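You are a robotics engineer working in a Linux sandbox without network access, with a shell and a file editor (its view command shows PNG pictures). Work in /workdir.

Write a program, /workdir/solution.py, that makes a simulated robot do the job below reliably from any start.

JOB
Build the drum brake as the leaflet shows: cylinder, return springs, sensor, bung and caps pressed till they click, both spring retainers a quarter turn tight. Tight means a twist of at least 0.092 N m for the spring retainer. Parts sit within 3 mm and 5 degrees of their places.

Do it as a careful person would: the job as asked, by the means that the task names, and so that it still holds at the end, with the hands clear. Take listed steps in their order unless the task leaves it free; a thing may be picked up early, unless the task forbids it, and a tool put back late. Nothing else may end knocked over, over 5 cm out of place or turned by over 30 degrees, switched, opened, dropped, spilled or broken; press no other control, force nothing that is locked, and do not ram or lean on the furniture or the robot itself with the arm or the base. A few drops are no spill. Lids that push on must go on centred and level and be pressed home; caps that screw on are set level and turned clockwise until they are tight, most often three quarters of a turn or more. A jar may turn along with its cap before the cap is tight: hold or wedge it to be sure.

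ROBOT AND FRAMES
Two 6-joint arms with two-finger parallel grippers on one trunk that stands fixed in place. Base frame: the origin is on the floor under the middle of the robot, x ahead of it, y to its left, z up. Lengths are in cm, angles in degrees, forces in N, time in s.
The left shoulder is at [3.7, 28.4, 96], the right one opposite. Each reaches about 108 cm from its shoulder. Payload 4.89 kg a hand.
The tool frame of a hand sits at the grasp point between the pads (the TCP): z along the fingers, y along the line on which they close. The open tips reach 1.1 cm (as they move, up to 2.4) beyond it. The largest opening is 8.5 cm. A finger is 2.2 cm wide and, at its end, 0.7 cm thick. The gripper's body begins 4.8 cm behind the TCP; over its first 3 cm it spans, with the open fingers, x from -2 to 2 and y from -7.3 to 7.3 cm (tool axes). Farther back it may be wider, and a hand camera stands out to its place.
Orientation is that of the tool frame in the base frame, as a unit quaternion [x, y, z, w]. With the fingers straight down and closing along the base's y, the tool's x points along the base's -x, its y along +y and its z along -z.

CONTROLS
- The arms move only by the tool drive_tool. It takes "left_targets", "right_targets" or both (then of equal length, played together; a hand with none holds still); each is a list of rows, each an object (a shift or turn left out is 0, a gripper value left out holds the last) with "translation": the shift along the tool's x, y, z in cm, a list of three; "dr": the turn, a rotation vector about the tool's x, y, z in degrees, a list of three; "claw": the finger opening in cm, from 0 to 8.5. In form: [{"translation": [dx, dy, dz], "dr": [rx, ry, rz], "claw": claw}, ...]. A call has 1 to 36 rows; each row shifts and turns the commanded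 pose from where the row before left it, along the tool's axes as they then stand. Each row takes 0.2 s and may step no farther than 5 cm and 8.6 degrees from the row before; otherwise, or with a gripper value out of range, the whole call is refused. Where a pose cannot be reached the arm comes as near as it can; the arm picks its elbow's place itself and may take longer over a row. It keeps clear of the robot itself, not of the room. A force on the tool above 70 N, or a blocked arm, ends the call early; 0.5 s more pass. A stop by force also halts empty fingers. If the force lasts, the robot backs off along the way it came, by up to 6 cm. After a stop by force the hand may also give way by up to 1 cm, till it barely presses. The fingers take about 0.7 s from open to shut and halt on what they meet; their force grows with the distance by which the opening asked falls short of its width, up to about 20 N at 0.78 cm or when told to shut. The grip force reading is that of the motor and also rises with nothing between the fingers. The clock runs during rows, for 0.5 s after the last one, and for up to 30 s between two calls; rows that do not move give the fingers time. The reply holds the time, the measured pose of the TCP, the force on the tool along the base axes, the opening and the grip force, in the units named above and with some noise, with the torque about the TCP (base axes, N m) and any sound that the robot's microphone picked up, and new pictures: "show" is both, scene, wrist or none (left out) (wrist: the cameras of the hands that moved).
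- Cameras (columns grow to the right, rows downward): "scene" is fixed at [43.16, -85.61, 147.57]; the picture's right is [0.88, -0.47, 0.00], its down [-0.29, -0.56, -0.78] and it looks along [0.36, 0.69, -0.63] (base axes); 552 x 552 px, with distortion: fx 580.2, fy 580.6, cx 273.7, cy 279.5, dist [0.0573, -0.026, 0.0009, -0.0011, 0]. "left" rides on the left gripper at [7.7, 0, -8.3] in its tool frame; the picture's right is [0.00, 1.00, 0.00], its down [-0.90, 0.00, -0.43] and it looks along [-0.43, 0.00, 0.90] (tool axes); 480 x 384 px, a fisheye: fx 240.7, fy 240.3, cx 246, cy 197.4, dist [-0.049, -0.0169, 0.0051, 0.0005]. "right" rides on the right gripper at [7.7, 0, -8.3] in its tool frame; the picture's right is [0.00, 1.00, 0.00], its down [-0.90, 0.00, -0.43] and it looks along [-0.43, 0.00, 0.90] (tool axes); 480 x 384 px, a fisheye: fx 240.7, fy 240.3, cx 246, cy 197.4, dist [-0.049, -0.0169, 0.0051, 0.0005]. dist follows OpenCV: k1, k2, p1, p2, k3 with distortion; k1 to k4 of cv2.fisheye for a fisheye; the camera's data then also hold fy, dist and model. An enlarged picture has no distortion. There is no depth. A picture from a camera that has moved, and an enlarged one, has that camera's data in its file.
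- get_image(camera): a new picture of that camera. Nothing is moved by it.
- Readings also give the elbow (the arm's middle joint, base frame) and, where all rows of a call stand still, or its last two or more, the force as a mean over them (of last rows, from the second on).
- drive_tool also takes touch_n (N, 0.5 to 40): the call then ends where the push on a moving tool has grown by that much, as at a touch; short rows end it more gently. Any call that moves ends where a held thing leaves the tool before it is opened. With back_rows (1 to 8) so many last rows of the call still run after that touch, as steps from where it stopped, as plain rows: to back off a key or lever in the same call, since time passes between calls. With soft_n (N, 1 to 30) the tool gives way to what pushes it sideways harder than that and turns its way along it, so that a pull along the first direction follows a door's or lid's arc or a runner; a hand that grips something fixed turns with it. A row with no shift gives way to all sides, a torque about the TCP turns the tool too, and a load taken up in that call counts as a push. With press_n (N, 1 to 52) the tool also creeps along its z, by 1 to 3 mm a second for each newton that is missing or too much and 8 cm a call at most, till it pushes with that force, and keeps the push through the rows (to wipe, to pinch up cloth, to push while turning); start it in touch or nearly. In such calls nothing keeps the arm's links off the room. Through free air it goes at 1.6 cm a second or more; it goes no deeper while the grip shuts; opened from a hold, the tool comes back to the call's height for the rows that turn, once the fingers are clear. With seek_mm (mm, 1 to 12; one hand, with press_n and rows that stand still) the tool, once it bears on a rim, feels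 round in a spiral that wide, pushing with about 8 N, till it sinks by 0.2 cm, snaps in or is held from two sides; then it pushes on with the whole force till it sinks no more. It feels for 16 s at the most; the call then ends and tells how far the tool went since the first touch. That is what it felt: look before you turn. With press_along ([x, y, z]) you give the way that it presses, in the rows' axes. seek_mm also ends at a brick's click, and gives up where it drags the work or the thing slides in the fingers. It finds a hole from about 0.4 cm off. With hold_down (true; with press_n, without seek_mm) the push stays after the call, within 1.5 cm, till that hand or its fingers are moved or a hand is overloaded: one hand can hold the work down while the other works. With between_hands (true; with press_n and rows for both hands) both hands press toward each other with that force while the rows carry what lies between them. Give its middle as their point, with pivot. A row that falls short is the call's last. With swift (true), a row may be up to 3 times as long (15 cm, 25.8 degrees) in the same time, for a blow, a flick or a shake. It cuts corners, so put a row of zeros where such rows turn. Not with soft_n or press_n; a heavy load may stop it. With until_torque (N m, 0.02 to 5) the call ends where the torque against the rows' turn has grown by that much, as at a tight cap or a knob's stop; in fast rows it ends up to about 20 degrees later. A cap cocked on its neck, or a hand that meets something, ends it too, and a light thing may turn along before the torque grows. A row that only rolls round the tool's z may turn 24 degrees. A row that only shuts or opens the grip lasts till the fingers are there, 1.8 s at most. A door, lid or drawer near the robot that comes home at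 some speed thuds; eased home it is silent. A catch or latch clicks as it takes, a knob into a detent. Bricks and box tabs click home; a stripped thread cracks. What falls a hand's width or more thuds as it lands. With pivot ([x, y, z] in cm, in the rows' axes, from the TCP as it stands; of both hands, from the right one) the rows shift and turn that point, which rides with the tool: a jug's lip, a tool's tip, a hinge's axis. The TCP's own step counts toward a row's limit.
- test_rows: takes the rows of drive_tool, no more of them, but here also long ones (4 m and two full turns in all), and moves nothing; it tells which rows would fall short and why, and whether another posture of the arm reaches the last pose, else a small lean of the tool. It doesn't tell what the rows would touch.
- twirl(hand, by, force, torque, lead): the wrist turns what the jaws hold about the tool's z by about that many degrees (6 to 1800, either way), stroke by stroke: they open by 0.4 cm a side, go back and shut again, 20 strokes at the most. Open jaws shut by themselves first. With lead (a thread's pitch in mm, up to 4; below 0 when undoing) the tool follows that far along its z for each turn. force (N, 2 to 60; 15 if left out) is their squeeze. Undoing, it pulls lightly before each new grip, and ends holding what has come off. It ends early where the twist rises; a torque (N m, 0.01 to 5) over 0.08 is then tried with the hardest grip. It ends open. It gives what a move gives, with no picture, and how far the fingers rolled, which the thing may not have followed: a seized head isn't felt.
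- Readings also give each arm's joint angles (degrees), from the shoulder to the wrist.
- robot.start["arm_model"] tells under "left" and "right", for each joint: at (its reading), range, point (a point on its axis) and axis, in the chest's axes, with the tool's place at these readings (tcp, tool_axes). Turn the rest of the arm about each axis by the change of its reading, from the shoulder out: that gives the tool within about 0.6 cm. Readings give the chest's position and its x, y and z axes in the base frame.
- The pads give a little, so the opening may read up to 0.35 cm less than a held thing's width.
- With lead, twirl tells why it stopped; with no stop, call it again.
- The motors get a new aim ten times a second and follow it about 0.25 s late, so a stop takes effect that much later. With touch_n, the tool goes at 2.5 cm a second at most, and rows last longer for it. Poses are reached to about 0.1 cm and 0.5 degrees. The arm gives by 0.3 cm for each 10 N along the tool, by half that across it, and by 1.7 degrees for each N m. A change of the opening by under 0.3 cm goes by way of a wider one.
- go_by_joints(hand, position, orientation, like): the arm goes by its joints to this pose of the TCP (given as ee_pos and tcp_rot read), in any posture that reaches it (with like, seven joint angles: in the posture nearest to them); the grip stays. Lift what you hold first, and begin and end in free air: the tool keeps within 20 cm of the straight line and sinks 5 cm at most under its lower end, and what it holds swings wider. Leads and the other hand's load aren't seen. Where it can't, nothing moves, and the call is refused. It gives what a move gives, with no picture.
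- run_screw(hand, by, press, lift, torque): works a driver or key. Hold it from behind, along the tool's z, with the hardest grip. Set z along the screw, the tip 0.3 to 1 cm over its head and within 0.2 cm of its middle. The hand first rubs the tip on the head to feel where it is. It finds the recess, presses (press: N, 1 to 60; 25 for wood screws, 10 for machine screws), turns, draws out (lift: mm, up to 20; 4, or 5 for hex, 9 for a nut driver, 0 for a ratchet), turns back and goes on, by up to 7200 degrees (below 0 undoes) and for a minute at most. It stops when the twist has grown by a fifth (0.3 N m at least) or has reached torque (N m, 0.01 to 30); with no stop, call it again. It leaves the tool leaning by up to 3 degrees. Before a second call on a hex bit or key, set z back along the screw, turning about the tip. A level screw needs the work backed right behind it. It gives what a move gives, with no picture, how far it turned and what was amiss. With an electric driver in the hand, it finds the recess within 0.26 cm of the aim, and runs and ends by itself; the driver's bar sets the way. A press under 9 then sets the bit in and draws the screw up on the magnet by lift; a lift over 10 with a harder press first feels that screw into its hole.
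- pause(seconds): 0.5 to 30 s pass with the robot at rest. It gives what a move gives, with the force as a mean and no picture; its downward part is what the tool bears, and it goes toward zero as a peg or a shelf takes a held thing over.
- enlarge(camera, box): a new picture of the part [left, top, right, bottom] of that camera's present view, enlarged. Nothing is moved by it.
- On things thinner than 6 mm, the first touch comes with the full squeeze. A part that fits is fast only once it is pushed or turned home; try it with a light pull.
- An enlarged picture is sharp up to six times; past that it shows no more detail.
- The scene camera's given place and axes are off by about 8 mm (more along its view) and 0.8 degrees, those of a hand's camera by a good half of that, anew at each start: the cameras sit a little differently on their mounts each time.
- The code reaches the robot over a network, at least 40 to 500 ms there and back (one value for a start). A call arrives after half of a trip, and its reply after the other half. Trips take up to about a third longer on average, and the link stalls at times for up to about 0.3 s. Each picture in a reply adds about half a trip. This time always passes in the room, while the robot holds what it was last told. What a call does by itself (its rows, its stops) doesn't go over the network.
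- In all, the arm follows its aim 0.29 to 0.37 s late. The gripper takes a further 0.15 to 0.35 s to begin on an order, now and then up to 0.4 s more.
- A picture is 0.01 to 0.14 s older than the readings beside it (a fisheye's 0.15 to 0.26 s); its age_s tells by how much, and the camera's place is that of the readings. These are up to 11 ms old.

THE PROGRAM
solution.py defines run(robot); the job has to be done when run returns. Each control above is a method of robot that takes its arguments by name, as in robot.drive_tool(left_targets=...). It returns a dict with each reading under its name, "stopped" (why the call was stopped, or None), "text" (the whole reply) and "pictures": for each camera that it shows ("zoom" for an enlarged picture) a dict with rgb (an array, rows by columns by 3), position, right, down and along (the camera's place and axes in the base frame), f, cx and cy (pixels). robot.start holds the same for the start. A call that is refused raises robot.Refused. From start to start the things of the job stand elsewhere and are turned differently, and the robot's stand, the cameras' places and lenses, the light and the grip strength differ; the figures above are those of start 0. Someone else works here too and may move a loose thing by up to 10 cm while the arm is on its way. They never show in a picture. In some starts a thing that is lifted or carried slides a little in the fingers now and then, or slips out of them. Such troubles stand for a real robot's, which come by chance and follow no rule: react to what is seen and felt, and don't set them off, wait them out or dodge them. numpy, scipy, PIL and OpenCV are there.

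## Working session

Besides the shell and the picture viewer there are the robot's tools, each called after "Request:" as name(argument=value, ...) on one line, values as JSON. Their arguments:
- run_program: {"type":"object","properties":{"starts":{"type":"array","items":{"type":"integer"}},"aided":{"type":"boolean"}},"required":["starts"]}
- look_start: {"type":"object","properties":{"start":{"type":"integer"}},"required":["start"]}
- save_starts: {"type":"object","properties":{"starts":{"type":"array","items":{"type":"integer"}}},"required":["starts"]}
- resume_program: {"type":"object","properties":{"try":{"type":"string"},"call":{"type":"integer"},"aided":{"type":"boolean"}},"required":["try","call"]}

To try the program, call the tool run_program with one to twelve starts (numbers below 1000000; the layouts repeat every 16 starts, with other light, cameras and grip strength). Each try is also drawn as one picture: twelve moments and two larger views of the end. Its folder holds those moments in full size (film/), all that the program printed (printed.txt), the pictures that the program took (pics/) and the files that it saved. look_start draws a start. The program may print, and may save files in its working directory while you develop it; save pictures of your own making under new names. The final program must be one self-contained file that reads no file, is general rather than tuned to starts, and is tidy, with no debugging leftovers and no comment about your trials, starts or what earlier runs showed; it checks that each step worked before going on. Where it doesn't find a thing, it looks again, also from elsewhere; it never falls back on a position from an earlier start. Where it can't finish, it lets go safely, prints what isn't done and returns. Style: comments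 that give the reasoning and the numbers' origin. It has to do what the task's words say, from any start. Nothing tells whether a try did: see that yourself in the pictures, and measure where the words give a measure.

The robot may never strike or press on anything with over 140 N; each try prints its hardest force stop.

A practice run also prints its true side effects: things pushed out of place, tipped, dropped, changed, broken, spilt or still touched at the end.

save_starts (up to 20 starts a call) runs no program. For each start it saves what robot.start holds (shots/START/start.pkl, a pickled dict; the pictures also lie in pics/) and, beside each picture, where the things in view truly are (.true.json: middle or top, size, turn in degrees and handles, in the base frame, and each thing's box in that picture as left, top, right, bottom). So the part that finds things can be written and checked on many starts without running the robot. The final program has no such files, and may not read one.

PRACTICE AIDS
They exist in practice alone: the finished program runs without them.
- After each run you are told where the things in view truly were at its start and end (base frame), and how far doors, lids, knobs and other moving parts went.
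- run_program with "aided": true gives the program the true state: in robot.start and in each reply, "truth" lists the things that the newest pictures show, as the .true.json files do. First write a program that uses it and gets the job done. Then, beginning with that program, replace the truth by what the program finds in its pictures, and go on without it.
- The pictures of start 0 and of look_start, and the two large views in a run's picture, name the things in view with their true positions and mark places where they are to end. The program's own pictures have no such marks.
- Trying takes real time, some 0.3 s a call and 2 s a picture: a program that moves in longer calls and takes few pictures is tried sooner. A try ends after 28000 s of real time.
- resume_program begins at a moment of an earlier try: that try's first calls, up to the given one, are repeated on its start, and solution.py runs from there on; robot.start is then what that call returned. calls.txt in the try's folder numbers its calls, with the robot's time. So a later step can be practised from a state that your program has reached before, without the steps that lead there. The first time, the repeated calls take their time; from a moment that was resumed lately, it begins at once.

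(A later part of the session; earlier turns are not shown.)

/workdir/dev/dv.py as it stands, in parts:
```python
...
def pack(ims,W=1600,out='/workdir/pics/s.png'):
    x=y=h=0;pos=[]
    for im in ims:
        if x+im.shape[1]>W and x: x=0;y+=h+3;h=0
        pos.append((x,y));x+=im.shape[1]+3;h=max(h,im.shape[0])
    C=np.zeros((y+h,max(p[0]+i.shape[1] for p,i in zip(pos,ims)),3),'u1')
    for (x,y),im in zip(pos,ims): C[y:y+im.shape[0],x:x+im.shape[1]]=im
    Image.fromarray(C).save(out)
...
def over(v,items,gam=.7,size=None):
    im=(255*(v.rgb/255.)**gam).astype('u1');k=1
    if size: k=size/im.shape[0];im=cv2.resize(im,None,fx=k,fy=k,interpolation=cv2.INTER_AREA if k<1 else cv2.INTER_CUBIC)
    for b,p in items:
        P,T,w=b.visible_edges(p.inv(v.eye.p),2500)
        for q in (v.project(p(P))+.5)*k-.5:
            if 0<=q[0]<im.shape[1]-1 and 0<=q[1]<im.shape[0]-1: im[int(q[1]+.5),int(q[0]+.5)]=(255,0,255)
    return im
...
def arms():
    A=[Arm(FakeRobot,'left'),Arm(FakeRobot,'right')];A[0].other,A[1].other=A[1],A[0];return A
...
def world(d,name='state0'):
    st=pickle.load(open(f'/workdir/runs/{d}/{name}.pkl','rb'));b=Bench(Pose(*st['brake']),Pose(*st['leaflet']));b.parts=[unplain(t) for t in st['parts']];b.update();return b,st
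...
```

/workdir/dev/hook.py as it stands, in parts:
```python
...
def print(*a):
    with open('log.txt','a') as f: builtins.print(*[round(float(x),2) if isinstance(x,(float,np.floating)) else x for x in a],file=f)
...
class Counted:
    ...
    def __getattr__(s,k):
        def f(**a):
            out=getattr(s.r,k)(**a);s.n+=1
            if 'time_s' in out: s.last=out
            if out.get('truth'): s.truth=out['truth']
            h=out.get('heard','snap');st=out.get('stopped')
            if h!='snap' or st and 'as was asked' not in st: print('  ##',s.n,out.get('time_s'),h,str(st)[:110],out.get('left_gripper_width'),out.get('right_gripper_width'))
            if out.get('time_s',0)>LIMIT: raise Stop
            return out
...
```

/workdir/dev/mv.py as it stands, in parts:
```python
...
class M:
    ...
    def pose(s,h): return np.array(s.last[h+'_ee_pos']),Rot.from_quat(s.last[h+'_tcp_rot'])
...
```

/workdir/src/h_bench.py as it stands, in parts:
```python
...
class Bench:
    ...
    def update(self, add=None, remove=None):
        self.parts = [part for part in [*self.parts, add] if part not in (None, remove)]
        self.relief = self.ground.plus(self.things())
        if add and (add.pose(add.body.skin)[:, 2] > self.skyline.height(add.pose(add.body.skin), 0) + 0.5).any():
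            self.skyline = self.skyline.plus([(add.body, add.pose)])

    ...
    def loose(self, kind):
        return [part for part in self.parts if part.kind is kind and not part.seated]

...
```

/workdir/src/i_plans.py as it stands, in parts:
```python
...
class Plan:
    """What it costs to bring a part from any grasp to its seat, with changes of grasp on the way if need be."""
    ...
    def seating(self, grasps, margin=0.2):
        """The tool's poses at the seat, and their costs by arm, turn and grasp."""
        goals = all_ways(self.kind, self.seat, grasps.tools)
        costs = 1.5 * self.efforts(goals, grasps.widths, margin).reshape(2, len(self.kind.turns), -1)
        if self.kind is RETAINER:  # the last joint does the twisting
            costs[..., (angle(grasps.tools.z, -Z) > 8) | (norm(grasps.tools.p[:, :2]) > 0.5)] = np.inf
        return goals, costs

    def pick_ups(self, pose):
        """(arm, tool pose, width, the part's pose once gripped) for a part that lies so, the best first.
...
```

```bash
cd /workdir; ./lg
```

```text
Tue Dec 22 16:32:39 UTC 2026
[{'name': 'wheel cylinder', 'centre': [89.3, -1.0, 78.4], 'size': [5.2, 2.7, 4.2], 'yaw': 90.0, 'tilt': 0, 'foot_top_z': [76.3, 80.5]}]
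a 0 [-0.05  0.26  0.04] [-0.8  0.3  0.3] [-0.5  0.   0.7] 
a 1 [ 0.12  0.31 -0.06] [0.9 0.2 0.5] [-0.3 -0.2 -0.6] 
a 2 [-0.02  0.11  0.12] [ 0.  -0.7  0.4] [-0.7 -0.4  0.5] 
a 3 [-0.02  0.12 -0.12] [-0.1  0.1  0.3] [-0.5  0.1 -0.2] 
a 4 [0.08 0.05 0.02] [-0.4 -0.2  0.6] [-0.2  0.8 -1. ] 
a 5 [0.   0.12 0.03] [ 0.7  1.  -0.3] [ 0.5 -0.5  1.4] 
a 6 [-0.02 -0.13 -0.06] [-0.6  0.5 -0.1] [-0.1  0.1  0.7] 
a 7 [-0.07 -0.08  0.08] [ 0.4 -0.6  0.1] [-0.3 -0.1 -0.5] 
a 8 [ 0.03 -0.15 -0.  ] [-0.3 -1.3  0.3] [ 0.  -0.6 -0.7] 
a 9 [ 0.03 -0.29 -0.01] [0.1 0.6 0. ] [0.4 0.3 0.3] 
a 10 [-0.01 -0.36 -0.01] [ 0.4 -0.3 -0.4] [0.2 0.8 1.5] 
a 11 [-0.02 -0.37 -0.01] [ 0.   0.2 -0.4] [ 0.2 -0.8  0.2] 
a 12 [-0.01 -0.36 -0.  ] [ 0.6 -0.2 -0.2] [0.  0.5 0.8] 
a 13 [ 0.02 -0.51  0.03] [ 0.1 -0.4 -0.4] [ 1.  -0.3  0. ] 
a 14 [ 0.02 -0.52  0.03] [ 0.5  0.8 -0.4] [-0.4  0.   1. ] 
a 15 [-0.02 -0.62 -0.08] [ 0.6  0.2 -0.9] [-1.6 -0.1  0. ] 
a 16 [-0.03 -0.63  0.04] [-0.6  1.3 -0.5] [-0.7 -0.5 -0.8] 
a 17 [ 0.03 -0.68  0.09] [-1.9  4.1  1.7] [-0.1 -0.5 -0.9] 
a 18 [ 0.   -0.69  0.06] [-0.9  5.6  1.4] [-0.1 -0.1 -0.1] 
  ## 212 490.1 pop None 0.02 8.52
a 19 [ 0.11 -0.74  0.05] [-0.9  4.7  3. ] [-1.   0.4 -1.3] pop
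[[89.3, -1.0, 78.4]]
top 3 [-0.39  0.38 -0.22] [-0.9  0.2  3.4] snap
top 6 [-0.39  0.38 -0.23] [-1.8  0.1  4.8] 
top 10 [-0.39  0.37 -0.24] [-2.7 -0.2  9.5] 
top 15 [-0.41  0.37 -0.24] [-3.5 -1.6 14.7] 
top 22 [-0.44  0.37 -0.24] [-6.  -0.6 22.7] 
[[89.3, -1.0, 78.4]]
b 0 [0.05 0.4  0.03] [ 0.5 -0.1 -0.2] [-0.2  0.5  0. ] 
b 1 [0.02 0.14 0.06] [0.  0.5 0.2] [ 0.5 -0.4  0.1] 
b 2 [0.02 0.14 0.06] [-0.4 -0.7  0.4] [ 0.2 -0.3  0.5] 
b 3 [-0.06  0.22 -0.05] [ 0.1 -0.4 -0.3] [-0.2 -0.5 -0.1] 
b 4 [-0.03  0.04 -0.04] [ 0.6 -0.2 -0.8] [0.4 0.7 0.2] 
b 5 [-0.07 -0.06  0.03] [-0.2  0.2 -0.6] [ 0.1  0.4 -1. ] 
b 6 [0.   0.06 0.05] [ 0.4 -0.1  0. ] [ 0.   0.1 -0.2] 
b 7 [ 0.01 -0.08 -0.05] [ 0.4  1.1 -0.4] [-1.3 -0.8  0.2] 
b 8 [ 0.03 -0.24  0.07] [-0.1  0.   0.3] [-0.5  0.2  0.8] 
b 9 [ 0.02 -0.23 -0.03] [0.3 0.  0.3] [ 0.4  0.3 -0.1] 
b 10 [ 0.01 -0.24 -0.03] [ 0.2  0.4 -0.9] [-0.1 -0.8 -0.9] 
b 11 [ 0.01 -0.45 -0.05] [0.  0.2 0.1] [ 0.  -0.4 -0.6] 
b 12 [-0.05 -0.45 -0.01] [-0.4  0.6 -0.3] [ 0.2 -0.3  0.3] 
b 13 [ 0.   -0.46  0.04] [-0.3 -0.2 -0.8] [-0.4 -0.4  0.3] 
b 14 [ 0.06 -0.53  0.04] [ 1.2  0.8 -0.1] [0.8 0.  0. ] 
b 15 [ 0.02 -0.59  0.05] [-0.4  0.5 -0.6] [-0.1  0.8  0.5] 
b 16 [ 0.03 -0.6  -0.07] [-0.7 -0.7  0.1] [ 0.2 -1.  -0.1] 
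b 17 [-0.12 -0.67  0.02] [1.3 2.3 0.4] [-0.6  0.1 -0.1] 
b 18 [ 0.02 -0.67  0.01] [-1.4  3.8 -0.4] [1.4 0.1 0.3] 
  ## 247 552.3 pop None 0.02 0.0
b 19 [ 0.05 -0.86  0.19] [-1.   4.1  2.1] [ 0.4  0.  -0.7] pop
[[89.3, -1.0, 78.5]]
top 6 [ 0.03  0.07 -0.19] [-1.6  0.3  7. ] 
top 15 [ 0.03  0.07 -0.2 ] [-3.6 -1.  15.1] 
top 25 [ 0.01  0.07 -0.21] [-5.8 -0.8 26.7] 
[[89.3, -1.0, 78.4]]
c 0 [-0.03  0.4   0.02] [0.1 0.4 0.5] [-6.8 -0.7 25.7] 
c 1 [ 0.02  0.13 -0.01] [ 0.7 -0.5 -0.1] [-5.7 -0.6 26.5] 
c 2 [-0.05  0.13  0.08] [-0.3 -0.3 -0.8] [-5.8 -1.6 25.9] 
c 3 [ 0.04  0.15 -0.04] [-0.2  0.3  0.1] [-6.9 -0.2 26.6] 
c 4 [-0.03 -0.    0.05] [ 0.   0.9 -0.5] [-7.1 -1.3 26.5] 
c 5 [-0.03 -0.    0.05] [ 0.6 -0.4  0. ] [-7.4 -0.9 26.9] 
c 6 [-0.01 -0.05 -0.08] [ 0.4 -0.1  0. ] [-6.8 -0.9 25.4] 
c 7 [ 0.   -0.17  0.04] [-0.3  0.  -0.2] [-6.4 -1.1 25.9] 
c 8 [-0.04 -0.06  0.03] [ 0.1 -0.3 -0.1] [-6.6 -2.4 25.1] 
c 9 [ 0.05 -0.28 -0.07] [0.5 0.3 0.4] [-5.8 -1.8 25.7] 
c 10 [ 0.07 -0.26  0.09] [0.4 0.2 0.3] [-5.7 -1.6 25.6] 
c 11 [-0.06 -0.42  0.03] [ 0.3 -0.5 -0.5] [-6.4 -0.8 26.9] 
c 12 [-0.01 -0.39 -0.09] [-0.5  0.1  0.8] [-6.2 -1.  25.3] 
c 13 [ 0.02 -0.43 -0.02] [ 0.2 -0.5  0.1] [-6.9 -0.6 25.3] 
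c 14 [ 0.04 -0.62  0.07] [ 0.   0.9 -0.3] [-5.9 -1.1 25. ] 
c 15 [-0.04 -0.62 -0.06] [ 0.1 -0.3 -0.5] [-5.9 -1.3 26.2] 
c 16 [ 0.   -0.66  0.02] [0.1 1.  0. ] [-6.  -1.1 25.6] 
c 17 [ 0.   -0.67  0.01] [-0.7  2.3 -0.1] [-6.9 -1.1 25.6] 
c 18 [ 0.04 -0.69  0.04] [-2.6  5.5 -0.2] [-7.1 -0.8 25. ] 
c 19 [ 0.   -0.71  0.05] [-0.9  8.9 -0.5] [-6.4 -2.  25.5] 
c 20 [-0.03 -0.73  0.04] [-2.3 11.9  0.5] [-4.8 -1.6 25.1] 
c 21 [-0.01 -0.74  0.04] [-0.5 15.4  2. ] [-6.9 -1.8 25.3] 
[[89.3, -1.0, 78.4]]
```

```bash
cd /workdir
sed -i "s/h=out.get('heard','snap');/h=out.get('heard','');/; s/if h!='snap' or st/if h or st/" dev/hook.py
./dv <<'E'
vs=lws('022_start40/13[3-6]*');b,st=world('022_start40','state417')
p=b.loose(RED_SPRING)[0]
ims=[over(v,[(p.body,p.pose)]+b.fixed,size=500) for v in vs[:3]]
vs=lws('022_start34/17[0-3]*');b2,st=world('022_start34','state574')
ims+=[over(v,b2.fixed,size=380) for v in vs[:2]]
vs=lws('022_start37/18[6-8]*')
ims+=[over(v,[],size=250) for v in vs]
pack(ims)
A=arms();b.update(remove=p);plan=Plan(RED_SPRING,b.brake@RED_SPRING.seats[0],A,b)
print(p.pose.p,p.pose.R,p.score,b.brake.inv(p.pose.p))
c=list(itertools.islice(plan.pick_ups(p.pose),2000));print(len(c))
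for x in c[:5]: print(x[0].name,x[1].p,x[1].z)
E
```

```text
[95.468 30.967 75.926] [[-0.99  -0.119  0.077]
 [ 0.12  -0.993 -0.   ]
 [ 0.077  0.009  0.997]] 0.7494692736896884 [-36.955   9.988  -1.096]
0
```

View /workdir/pics/s.png

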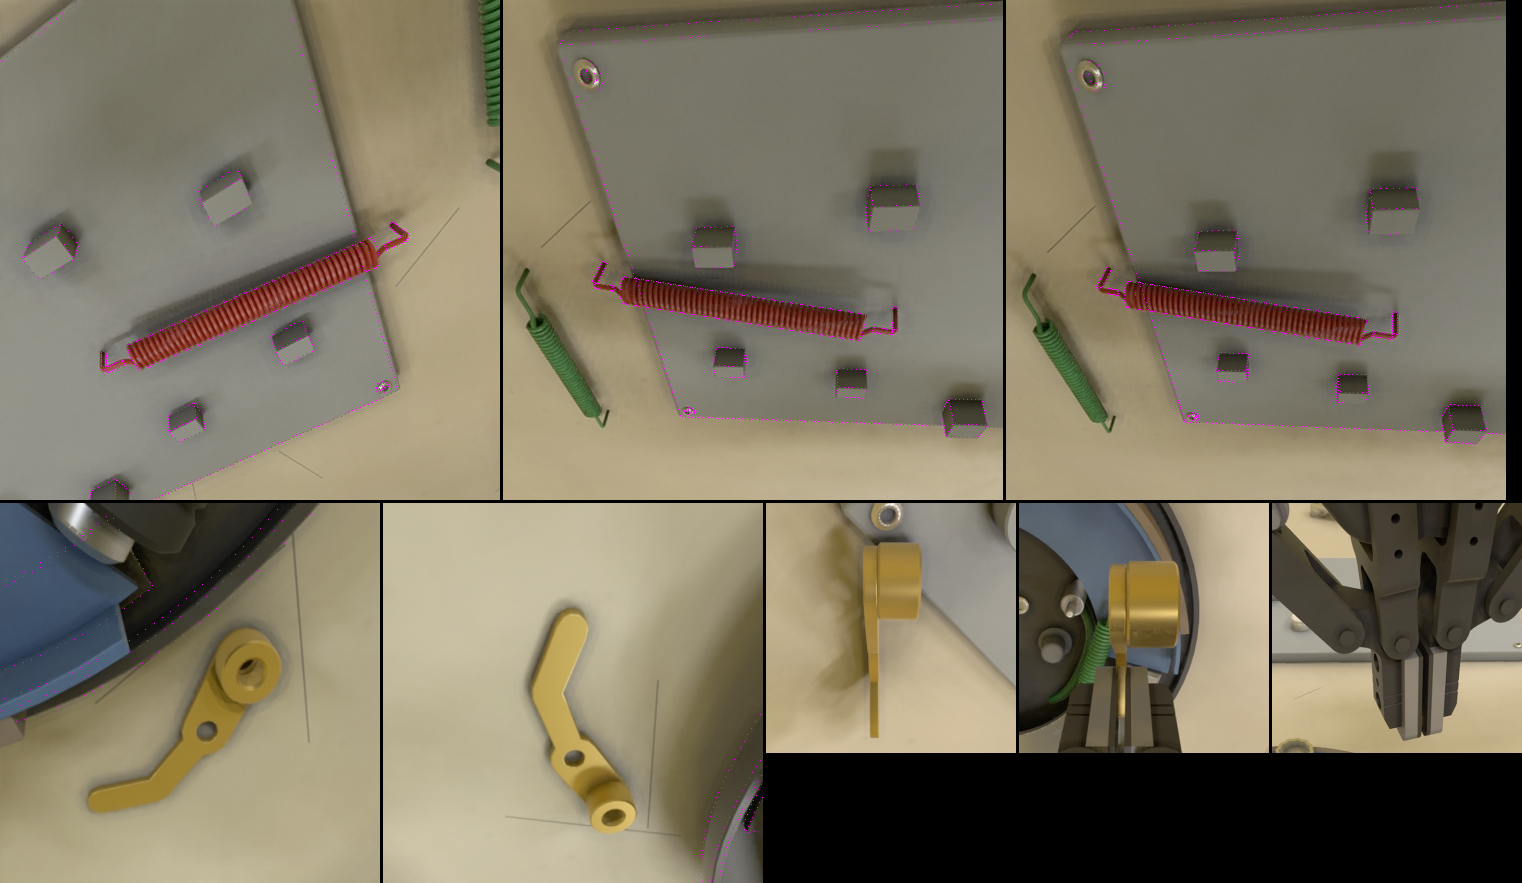

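```bash
cd /workdir; sed -n '/== strut/,/== red/p' runs/022_start40/log.txt | cut -c1-150;  sed -n '/== pawl/,$p' runs/022_start37/log.txt | head -5| cut -c1-150; grep -E 'follow|pre' runs/022_start34/log.txt | tail -12; ./dv <<'E'
b,st=world('022_start40','state417')
p=b.loose(RED_SPRING)[0]
A=arms();b.update(remove=p);plan=Plan(RED_SPRING,b.brake@RED_SPRING.seats[0],A,b)
print(np.isfinite(plan.value).sum(1),plan.value.shape,plan.onward)
for q in b.parts: print(q.kind.name,b.brake.inv(q.middle),q.seated,round(q.score,2))
for d,s in(('022_start38','state355'),('022_start40','state417')):
    b,st=world(d,s);plan=Plan(RED_SPRING,b.brake@RED_SPRING.seats[0],A,b);print([np.isfinite(plan.seating(plan.grasps,m)[1]).sum() for m in(.2,.1,0)])
E
```

```text
== strut 357 969.1 pic 118
  pre left [ 0.04 -0.06 -1.  ] 2.97 0.0 0.78 1.0 0.04 0.08
  ## 365 991.3 snap stopped in row 17 (left hand): the held thing left the tool; the commanded pose is now the measured one 0.0 8.54
!! TROUBLE 365 991.3 pic 119 ['inspect', 'travel', 'move', 'drive'] [array([78.41,  0.77, 89.72]), array([ 57.65, -41.95, 103.43])] truly [[76.6, 15.0
strut: it slipped out of the fingers
  follow 119 strut 0.79 -> strut 0.03 [79.38  3.06 81.08] -0.37
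  follow 123 strut 0.7 -> strut 0.76 [76.6  14.93 74.87] -0.01
  pre left [ 0.01 -0.03 -1.  ] 2.98 0.0 0.76 1.0 0.03 0.09
  insp 0.67 0.64 0.74 [ 0.04  0.08 -0.02] [1.04 0.06 0.16] w 0.9
  step hand over
  insp 0.62 0.58 0.81 [-0.04  0.02 -0.02] [ 1.81 -0.01 -0.07] w 0.97
  step seat
  slid 0.01 0.68 0.69
   down [0.14 0.04 0.01] [-1.1 -0.7  0. ] 
   p6 [0.13 0.04 0.  ] [ 1.  -1.8  6.3] 
  check 0.67 [0.18 0.03 0.05] [-0.99 -0.19 -0.08]
== red return spring 417 1140.6 pic 133
== pawl 614 1595.5 pic 186
  pre right [ 0.23  0.49 -0.84] 2.33 0.0 0.84 0.99 0.03 0.03
  insp 0.85 0.85 0.23 [-1.27 -0.04 -1.05] [-0.21 36.97  0.43] w 0.27
!! TROUBLE 625 1628.0 pic 189 ['next_step'] [array([ 57.91,  41.96, 103.95]), array([ 73.52, -11.04,  90.05])] truly [[73.8, -13.5, 90.0]]
pawl: it lies badly in the fingers
  pre right [ 0.08  0.17 -0.98] 3.53 0.0 0.74 1.0 0.03 0.18
  follow 164 pawl 0.67 -> pawl -0.01 [ 82.56 -18.01  83.22] 1.0
  follow 168 pawl 0.59 -> pawl 0.24 [83.49 -8.31 81.82] -0.0
  follow 170 pawl 0.57 -> pawl 0.65 [ 94.14 -13.94  74.57] -1.0
  follow 172 pawl 0.65 -> pawl 0.65 [ 94.13 -13.93  74.59] -1.0
  follow 174 pawl 0.65 -> pawl 0.66 [ 94.15 -13.94  74.55] -1.0
  follow 176 pawl 0.66 -> pawl 0.65 [ 94.13 -13.94  74.6 ] -1.0
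  pre right [-0.01  0.   -1.  ] 4.29 40.0 0.76 0.81 0.04 0.4
  follow 179 pawl 0.65 -> pawl 0.31 [ 95.33 -14.54  74.77] 1.0
  follow 183 pawl 0.55 -> pawl 0.67 [ 94.18 -14.54  74.56] -1.0
  follow 185 pawl 0.67 -> pawl 0.65 [ 94.19 -14.57  74.57] -1.0
  follow 187 pawl 0.65 -> pawl 0.68 [ 94.2  -14.54  74.59] -1.0
[0 0] (2, 12310) [inf inf inf inf]
lever [54.752  3.457 -2.418] False 0.66
green return spring [-41.783  19.522  -2.058] False 0.7
pawl [ 31.486 -18.768  -2.397] False 0.71
hold-down spring [39.077 14.1   -0.991] False 0.84
hold-down spring [ -0.696 -17.624  -1.981] False 0.78
spring retainer [ 50.696 -12.437  -2.553] False 0.75
spring retainer [22.86  10.591 -2.583] False 0.73
pivot cap [38.101  7.313 -1.519] False 0.88
pivot cap [ 45.31  -18.398  -2.525] False 0.84
wheel cylinder [0.004 8.835 1.372] True 0.76
piston [-2.531  8.881  2.186] True 0.7
piston [2.58  8.791 2.214] True 0.73
bung [-0.015 -4.205  0.422] True 0.79
sensor [-4.619 -1.393  1.764] True 0.71
blue shoe [ 6.321 -0.531  2.202] True 0.76
silver shoe [-6.417 -0.511  2.247] True 0.72
strut [0.178 3.035 2.47 ] True 0.67
[116, 736, 1190]
[0, 60, 228]
```

```bash
cd /workdir; sed -n '/== green/,$p' runs/022_start39/log.txt | head -9| cut -c1-150; grep -E '^ *49[3-5]' runs/022_start39/calls.txt | cut -c1-400; cat src/d_vision.py
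```

```text
== green return spring 468 1255.8 pic 160
  pre left [ 0.01  0.   -1.  ] 3.04 0.0 0.64 0.99 0.09 0.05
  insp 0.7 0.69 0.72 [ 0.    0.01 -0.09] [-1.28  1.01  0.08] w 1.09
  step hand over
  insp 0.62 0.6 0.87 [-0.01  0.03 -0.01] [ 0.34 -0.19 -0.02] w 1.1
  step hand over
!! TROUBLE 495 1349.0 pic 165 ['hand_over', 'travel'] [array([81.18, 21.95, 95.33]), array([76.59,  8.97, 89.28])] truly [[76.2, 12.0, 86.7]]
green return spring: the left arm did not arrive: it fell short
Traceback (most recent call last):
493 1336.6 s drive_tool
494 1342.8 s drive_tool
495 1349.0 s drive_tool


# ---------------------------------------------------------------------------- pictures

class View:
    """A picture with the pose of its camera."""

    def __init__(self, picture, eye):
        self.rgb, self.eye = picture.get('rgb'), eye
        self.f = np.array([picture['f'], picture.get('fy', picture['f'])])
        self.c = np.array([picture['cx'], picture['cy']])
        self.fisheye = picture['dist'] if picture.get('model') == 'fisheye' else None
        self.tool = None   # the pose of the hand that took it
        self.cast = None   # the chroma of the bench's beige as this camera shows it
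        self.screens = []  # (body, pose) of the hands, which may stand in the line of sight

    def project(self, points):
        local = (np.asarray(points) - self.eye.p) @ self.eye.R
        if self.fisheye is None:
            return local[..., :2] / np.maximum(local[..., 2:], 0.1) * self.f + self.c
        off = np.maximum(norm(local[..., :2]), 1e-9)
        theta = np.arctan2(off, local[..., 2])
        bent = theta * np.polyval([*self.fisheye[::-1], 1], theta ** 2)
        return local[..., :2] * (bent / off)[..., None] * self.f + self.c

    def ray(self, pixels):
        flat = (np.asarray(pixels) - self.c) / self.f
        return unit(np.concatenate([flat, np.ones_like(flat[..., :1])], -1) @ self.eye.R.T)

    def on_level(self, pixels, height):
        ray = self.ray(pixels)
        return self.eye.p + ray * (height - self.eye.p[2]) / ray[..., 2:]

    def shows(self, points, border=3):
        pixels = self.project(points)
        return ((pixels > border) & (pixels < np.array(self.rgb.shape[1::-1]) - 1 - border)).all(-1)

    def pixel_size(self, point):
        return (point - self.eye.p) @ self.eye.R[:, 2] / self.f[0]

    def sample(self, image, points):
        """Values of an image of this view at a two-dimensional array of points."""
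        return cv2.remap(image, self.project(points).astype(np.float32), None, cv2.INTER_LINEAR)

    def field(self):
        return edge_field(self.rgb)

    def tints(self):
        """For each pixel, the place of its colour in TINTS. The bounds lie halfway between the parts' colours."""
        rgb = cv2.GaussianBlur(self.rgb, (0, 0), 0.8)
        red, yellow = np.moveaxis(chroma(rgb) - self.cast, -1, 0)
        glaring = rgb[..., 0] > 235
        return np.select([red - yellow > 0.5, red > 0.33, (red < -0.3) & (yellow > 0), red + yellow < -0.38,
                          yellow > 0.29 - 0.25 * glaring, rgb.max(2) < 0.42 * np.percentile(rgb[::9, ::9], 80)],
                         range(1, len(TINTS))).astype(np.uint8)

    def tint_match(self, kind, pose):
        """From 0 to 1, how well the colours within the outline suit this kind; for a stack of poses too."""
        pixels = self.project(pose(kind.body.core[:60])).round().astype(int)
        seen = self.tints[np.clip(pixels[..., 1], 0, len(self.tints) - 1), np.clip(pixels[..., 0], 0, len(self.tints) - 1)]
        plain = (seen == 0) | (seen >= TINTS.index('yellow'))  # bare steel mirrors a yellow wall or a dark hand
        own = seen == TINTS.index(kind.tint) if kind.tint else plain
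        return np.minimum(own.mean(-1) / (0.2 if kind.round and kind.tint else 0.6), 1) * (own | plain).mean(-1)

    def explained(self, kind, pose):
        """The share of the picture's edges within a part's outline that its shape, or its coil, accounts for."""
        body = kind.body
        pixel = self.pixel_size(pose(body.centre))
        inside, edges = (self.project(pose(p)).round().astype(int)
                         for p in (body.core, body.visible_edges(pose.inv(self.eye.p), 1000)[0]))
        low, high = np.clip([edges.min(0), edges.max(0) + 1], 0, len(self.rgb))
        if (high - low).min() < 5:
            return 1.0

        def within(pixels, length):
            blank = np.ones((high - low)[::-1], np.uint8)
            blank[tuple((pixels[((pixels >= low) & (pixels < high)).all(1)] - low).T[::-1])] = 0
            return cv2.distanceTransform(blank, cv2.DIST_L2, 3) < length

        window = np.s_[low[1]:high[1], low[0]:high[0]]
        strength = np.clip(norm(self.field[window]) - 1.5, 0, 4) * within(inside, 0.1 / pixel)
        known = within(edges, max(0.09 / pixel, 1.6))
        if kind.tint:
            known |= within(np.argwhere(self.tints[window].T == TINTS.index(kind.tint)) + low, max(0.09 / pixel, 1.6))
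        faint = 1.5 / pixel
        return (strength[known].sum() + faint) / (strength.sum() + faint)


TINTS = [None, 'red', 'orange', 'green', 'blue', 'yellow', 'black']


def chroma(rgb):
    """Red over green and green over blue, as logarithms."""
    return -np.diff(np.log(rgb + np.float32(10)))


def edge_field(rgb, shown=..., blur=1.1):
    """Colour edges as vectors at twice the gradient's angle; a length of 1 is a just clear edge.

    The logarithm makes the contrast independent of the exposure. Most of any picture is plain,
    so the median gradient tells its grain.
    """
    image = cv2.GaussianBlur(np.log(rgb.astype(np.float32) + 30), (0, 0), blur)
    gx, gy = cv2.Scharr(image, -1, 1, 0, scale=1 / 32), cv2.Scharr(image, -1, 0, 1, scale=1 / 32)
    third = np.full((1, 3), 1 / 3, np.float32)
    a, b = cv2.transform(gx * gx - gy * gy, third), cv2.transform(2 * gx * gy, third)
    slope = np.sqrt(cv2.magnitude(a, b)) + 1e-9
    clear = max(0.008, 4 * float(np.median(slope[shown][::7])))
    return cv2.merge([a, b]) / (slope * clear)[..., None]


def variants(kind, pose):
    """Poses that a fit would not find its way to from this one: slid, rolled, tipped, or turned end for end."""
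    tipped = [turn(way, degrees) for degrees in (20, 45) for way in bearing(np.arange(0, 360, 60) + degrees)]
    if kind.bar:
        return ([pose @ Pose(R=turn(X, roll)) for roll in range(0, 360, 20)] + [pose @ Pose(R=turn(Z, 180))]
                + [pose @ Pose(along * X) for along in (-1.2, -0.6, 0.6, 1.2)])
    if kind in SHOES:
        return [pose @ Pose(R=turn(Z, degrees)) for degrees in (0, -4, 4, -8, 8, -12, 12, -16, 16)]
    if kind.round:
        tipped += [turn(X, 180) @ R for R in [np.eye(3), *tipped[6:]]]
    else:
        tipped = [turn(kind.grips[0].b - kind.grips[0].a, roll) for roll in (-45, -20, 20, 45)] + tipped[:6]
    return [pose] + [pose @ Pose().turned(R, kind.body.centre) for R in tipped]


class Probes:
    """Short search lines across a body's edges in one view, with the picture edges they cross."""

    def __init__(self, body, pose, view, reach, screens, most):
        eye = view.eye.p
        place, direction, weight = body.visible_edges(pose.inv(eye), most)
        points, direction = pose(place), direction @ pose.R.T
        across = np.cross(direction, unit(points - eye))
        self.wanted = weight @ norm(across)
        keep = view.shows(points) & (norm(across) > 0.25)
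        for other, where in [*screens, *view.screens]:
            keep[keep] = ~other.hides(where.inv(points[keep]), where.inv(eye), 9)
        self.place, self.start = place[keep], points[keep]
        self.weight, self.across = (weight * norm(across))[keep], unit(across[keep])
        self.pixel = view.pixel_size(pose(body.centre))
        count = int(np.clip(reach / self.pixel, 4, 30))
        shifts = np.linspace(-reach, reach, 2 * count + 1)
        self.shift = np.tile(shifts[1:-1], (len(self.start), 1))
        self.strength = np.zeros_like(self.shift)
        if not keep.any():
            return
        run = unit(view.project(self.start + 0.01 * direction[keep]) - view.project(self.start))
        doubled = np.c_[run[:, 1] ** 2 - run[:, 0] ** 2, -2 * run[:, 0] * run[:, 1]]
        field = view.sample(view.field, self.start[:, None] + shifts[:, None] * self.across[:, None])
        size = norm(field) + 1e-6
        profile = size * np.maximum(np.einsum('ijk,ik->ij', field, doubled) / size, 0) ** 3
        before, here, after = profile[:, :-2], profile[:, 1:-1], profile[:, 2:]
        peak = (here > before) & (here >= after)
        self.shift += peak * (after - before) / np.maximum(2 * here - before - after, 1e-6) * reach / count / 2
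        self.strength = peak * here

    def match(self, pose, spread):
        """For each line: how far off the picture's edge is, how much that counts, and how well it is met."""
        spread = max(spread, 1.1 * self.pixel)
        off = self.shift - np.einsum('ij,ij->i', pose(self.place) - self.start, self.across)[:, None]
        near = np.exp(-0.5 * (off / spread) ** 2)
        clear = self.strength ** 2 / (1 + self.strength ** 2)
        pull = near * clear * np.sqrt(np.minimum(self.strength, 9))  # of two edges, prefer the stronger
        total = pull.sum(1)
        return (pull * off).sum(1) / (total + 1e-9), self.weight * total / (total + 0.25), (near * clear).max(1)


class Fit:
    """The pose near a guess at which a body's edges lie best on those of the views.

    score is the share of the expected edges that the pictures show, weakest the same for the
    worst view, seen the share that nothing hides. belief is (pose, axes, give): a pose that is
    known beforehand, to within so many cm and degrees along and about these axes.
    """

    def __init__(self, body, pose, views, reaches=(0.4, 0.15, 0.08), screens=(), belief=None, most=200):
        for reach in reaches:
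            self.probes = [Probes(body, pose, view, reach, screens, most) for view in views]
            for spread in np.geomspace(reach / 2, reach / 6, 5):
                pose = self.improved(body, pose, spread, belief)
        self.pose, self.centre = pose, body.centre
        met = np.array([p.match(pose, 0.03)[2] @ p.weight for p in self.probes])
        weight = np.array([p.weight.sum() for p in self.probes])
        self.score = met.sum() / (weight.sum() + 1)
        self.weakest = ((met + 3 * self.score) / (weight + 3)).min()
        self.seen = weight.sum() / sum(p.wanted for p in self.probes)

    def misfit(self, pose):
        """Six numbers whose squares add up to how much worse the edges would lie at that pose."""
        off = np.r_[pose(self.centre) - self.pose(self.centre), np.radians(rotvec(pose.R @ self.pose.R.T))]
        return off @ np.linalg.cholesky(self.normal)

    def improved(self, body, pose, spread, belief):
        """One Gauss-Newton step; a little damping stills what the views leave open."""
        centre = pose(body.centre)
        normal = np.diag([0.1] * 3 + [0.02] * 3)
        target = np.zeros(6)
        for probes in self.probes:
            off, weight, _ = probes.match(pose, spread)
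            rows = np.c_[probes.across, np.cross(pose(probes.place) - centre, probes.across)]
            normal += rows.T @ (rows * weight[:, None])
            target += rows.T @ (off * weight)
        self.normal = normal.copy()
        if belief:
            known, axes, give = belief
            # edge errors go together along an edge, so one sample counts as good to only 1 mm
            rows = np.kron(np.eye(2), axes.T) * (0.1 / np.r_[give[:3], np.radians(give[3:])])[:, None]
            off = np.r_[known(body.centre) - centre, np.radians(rotvec(known.R @ pose.R.T))]
            normal += rows.T @ rows
            target += rows.T @ rows @ off
        step = np.linalg.solve(normal, target)
        return pose.turned(from_rotvec(np.degrees(step[3:])), centre).shifted(step[:3])
```

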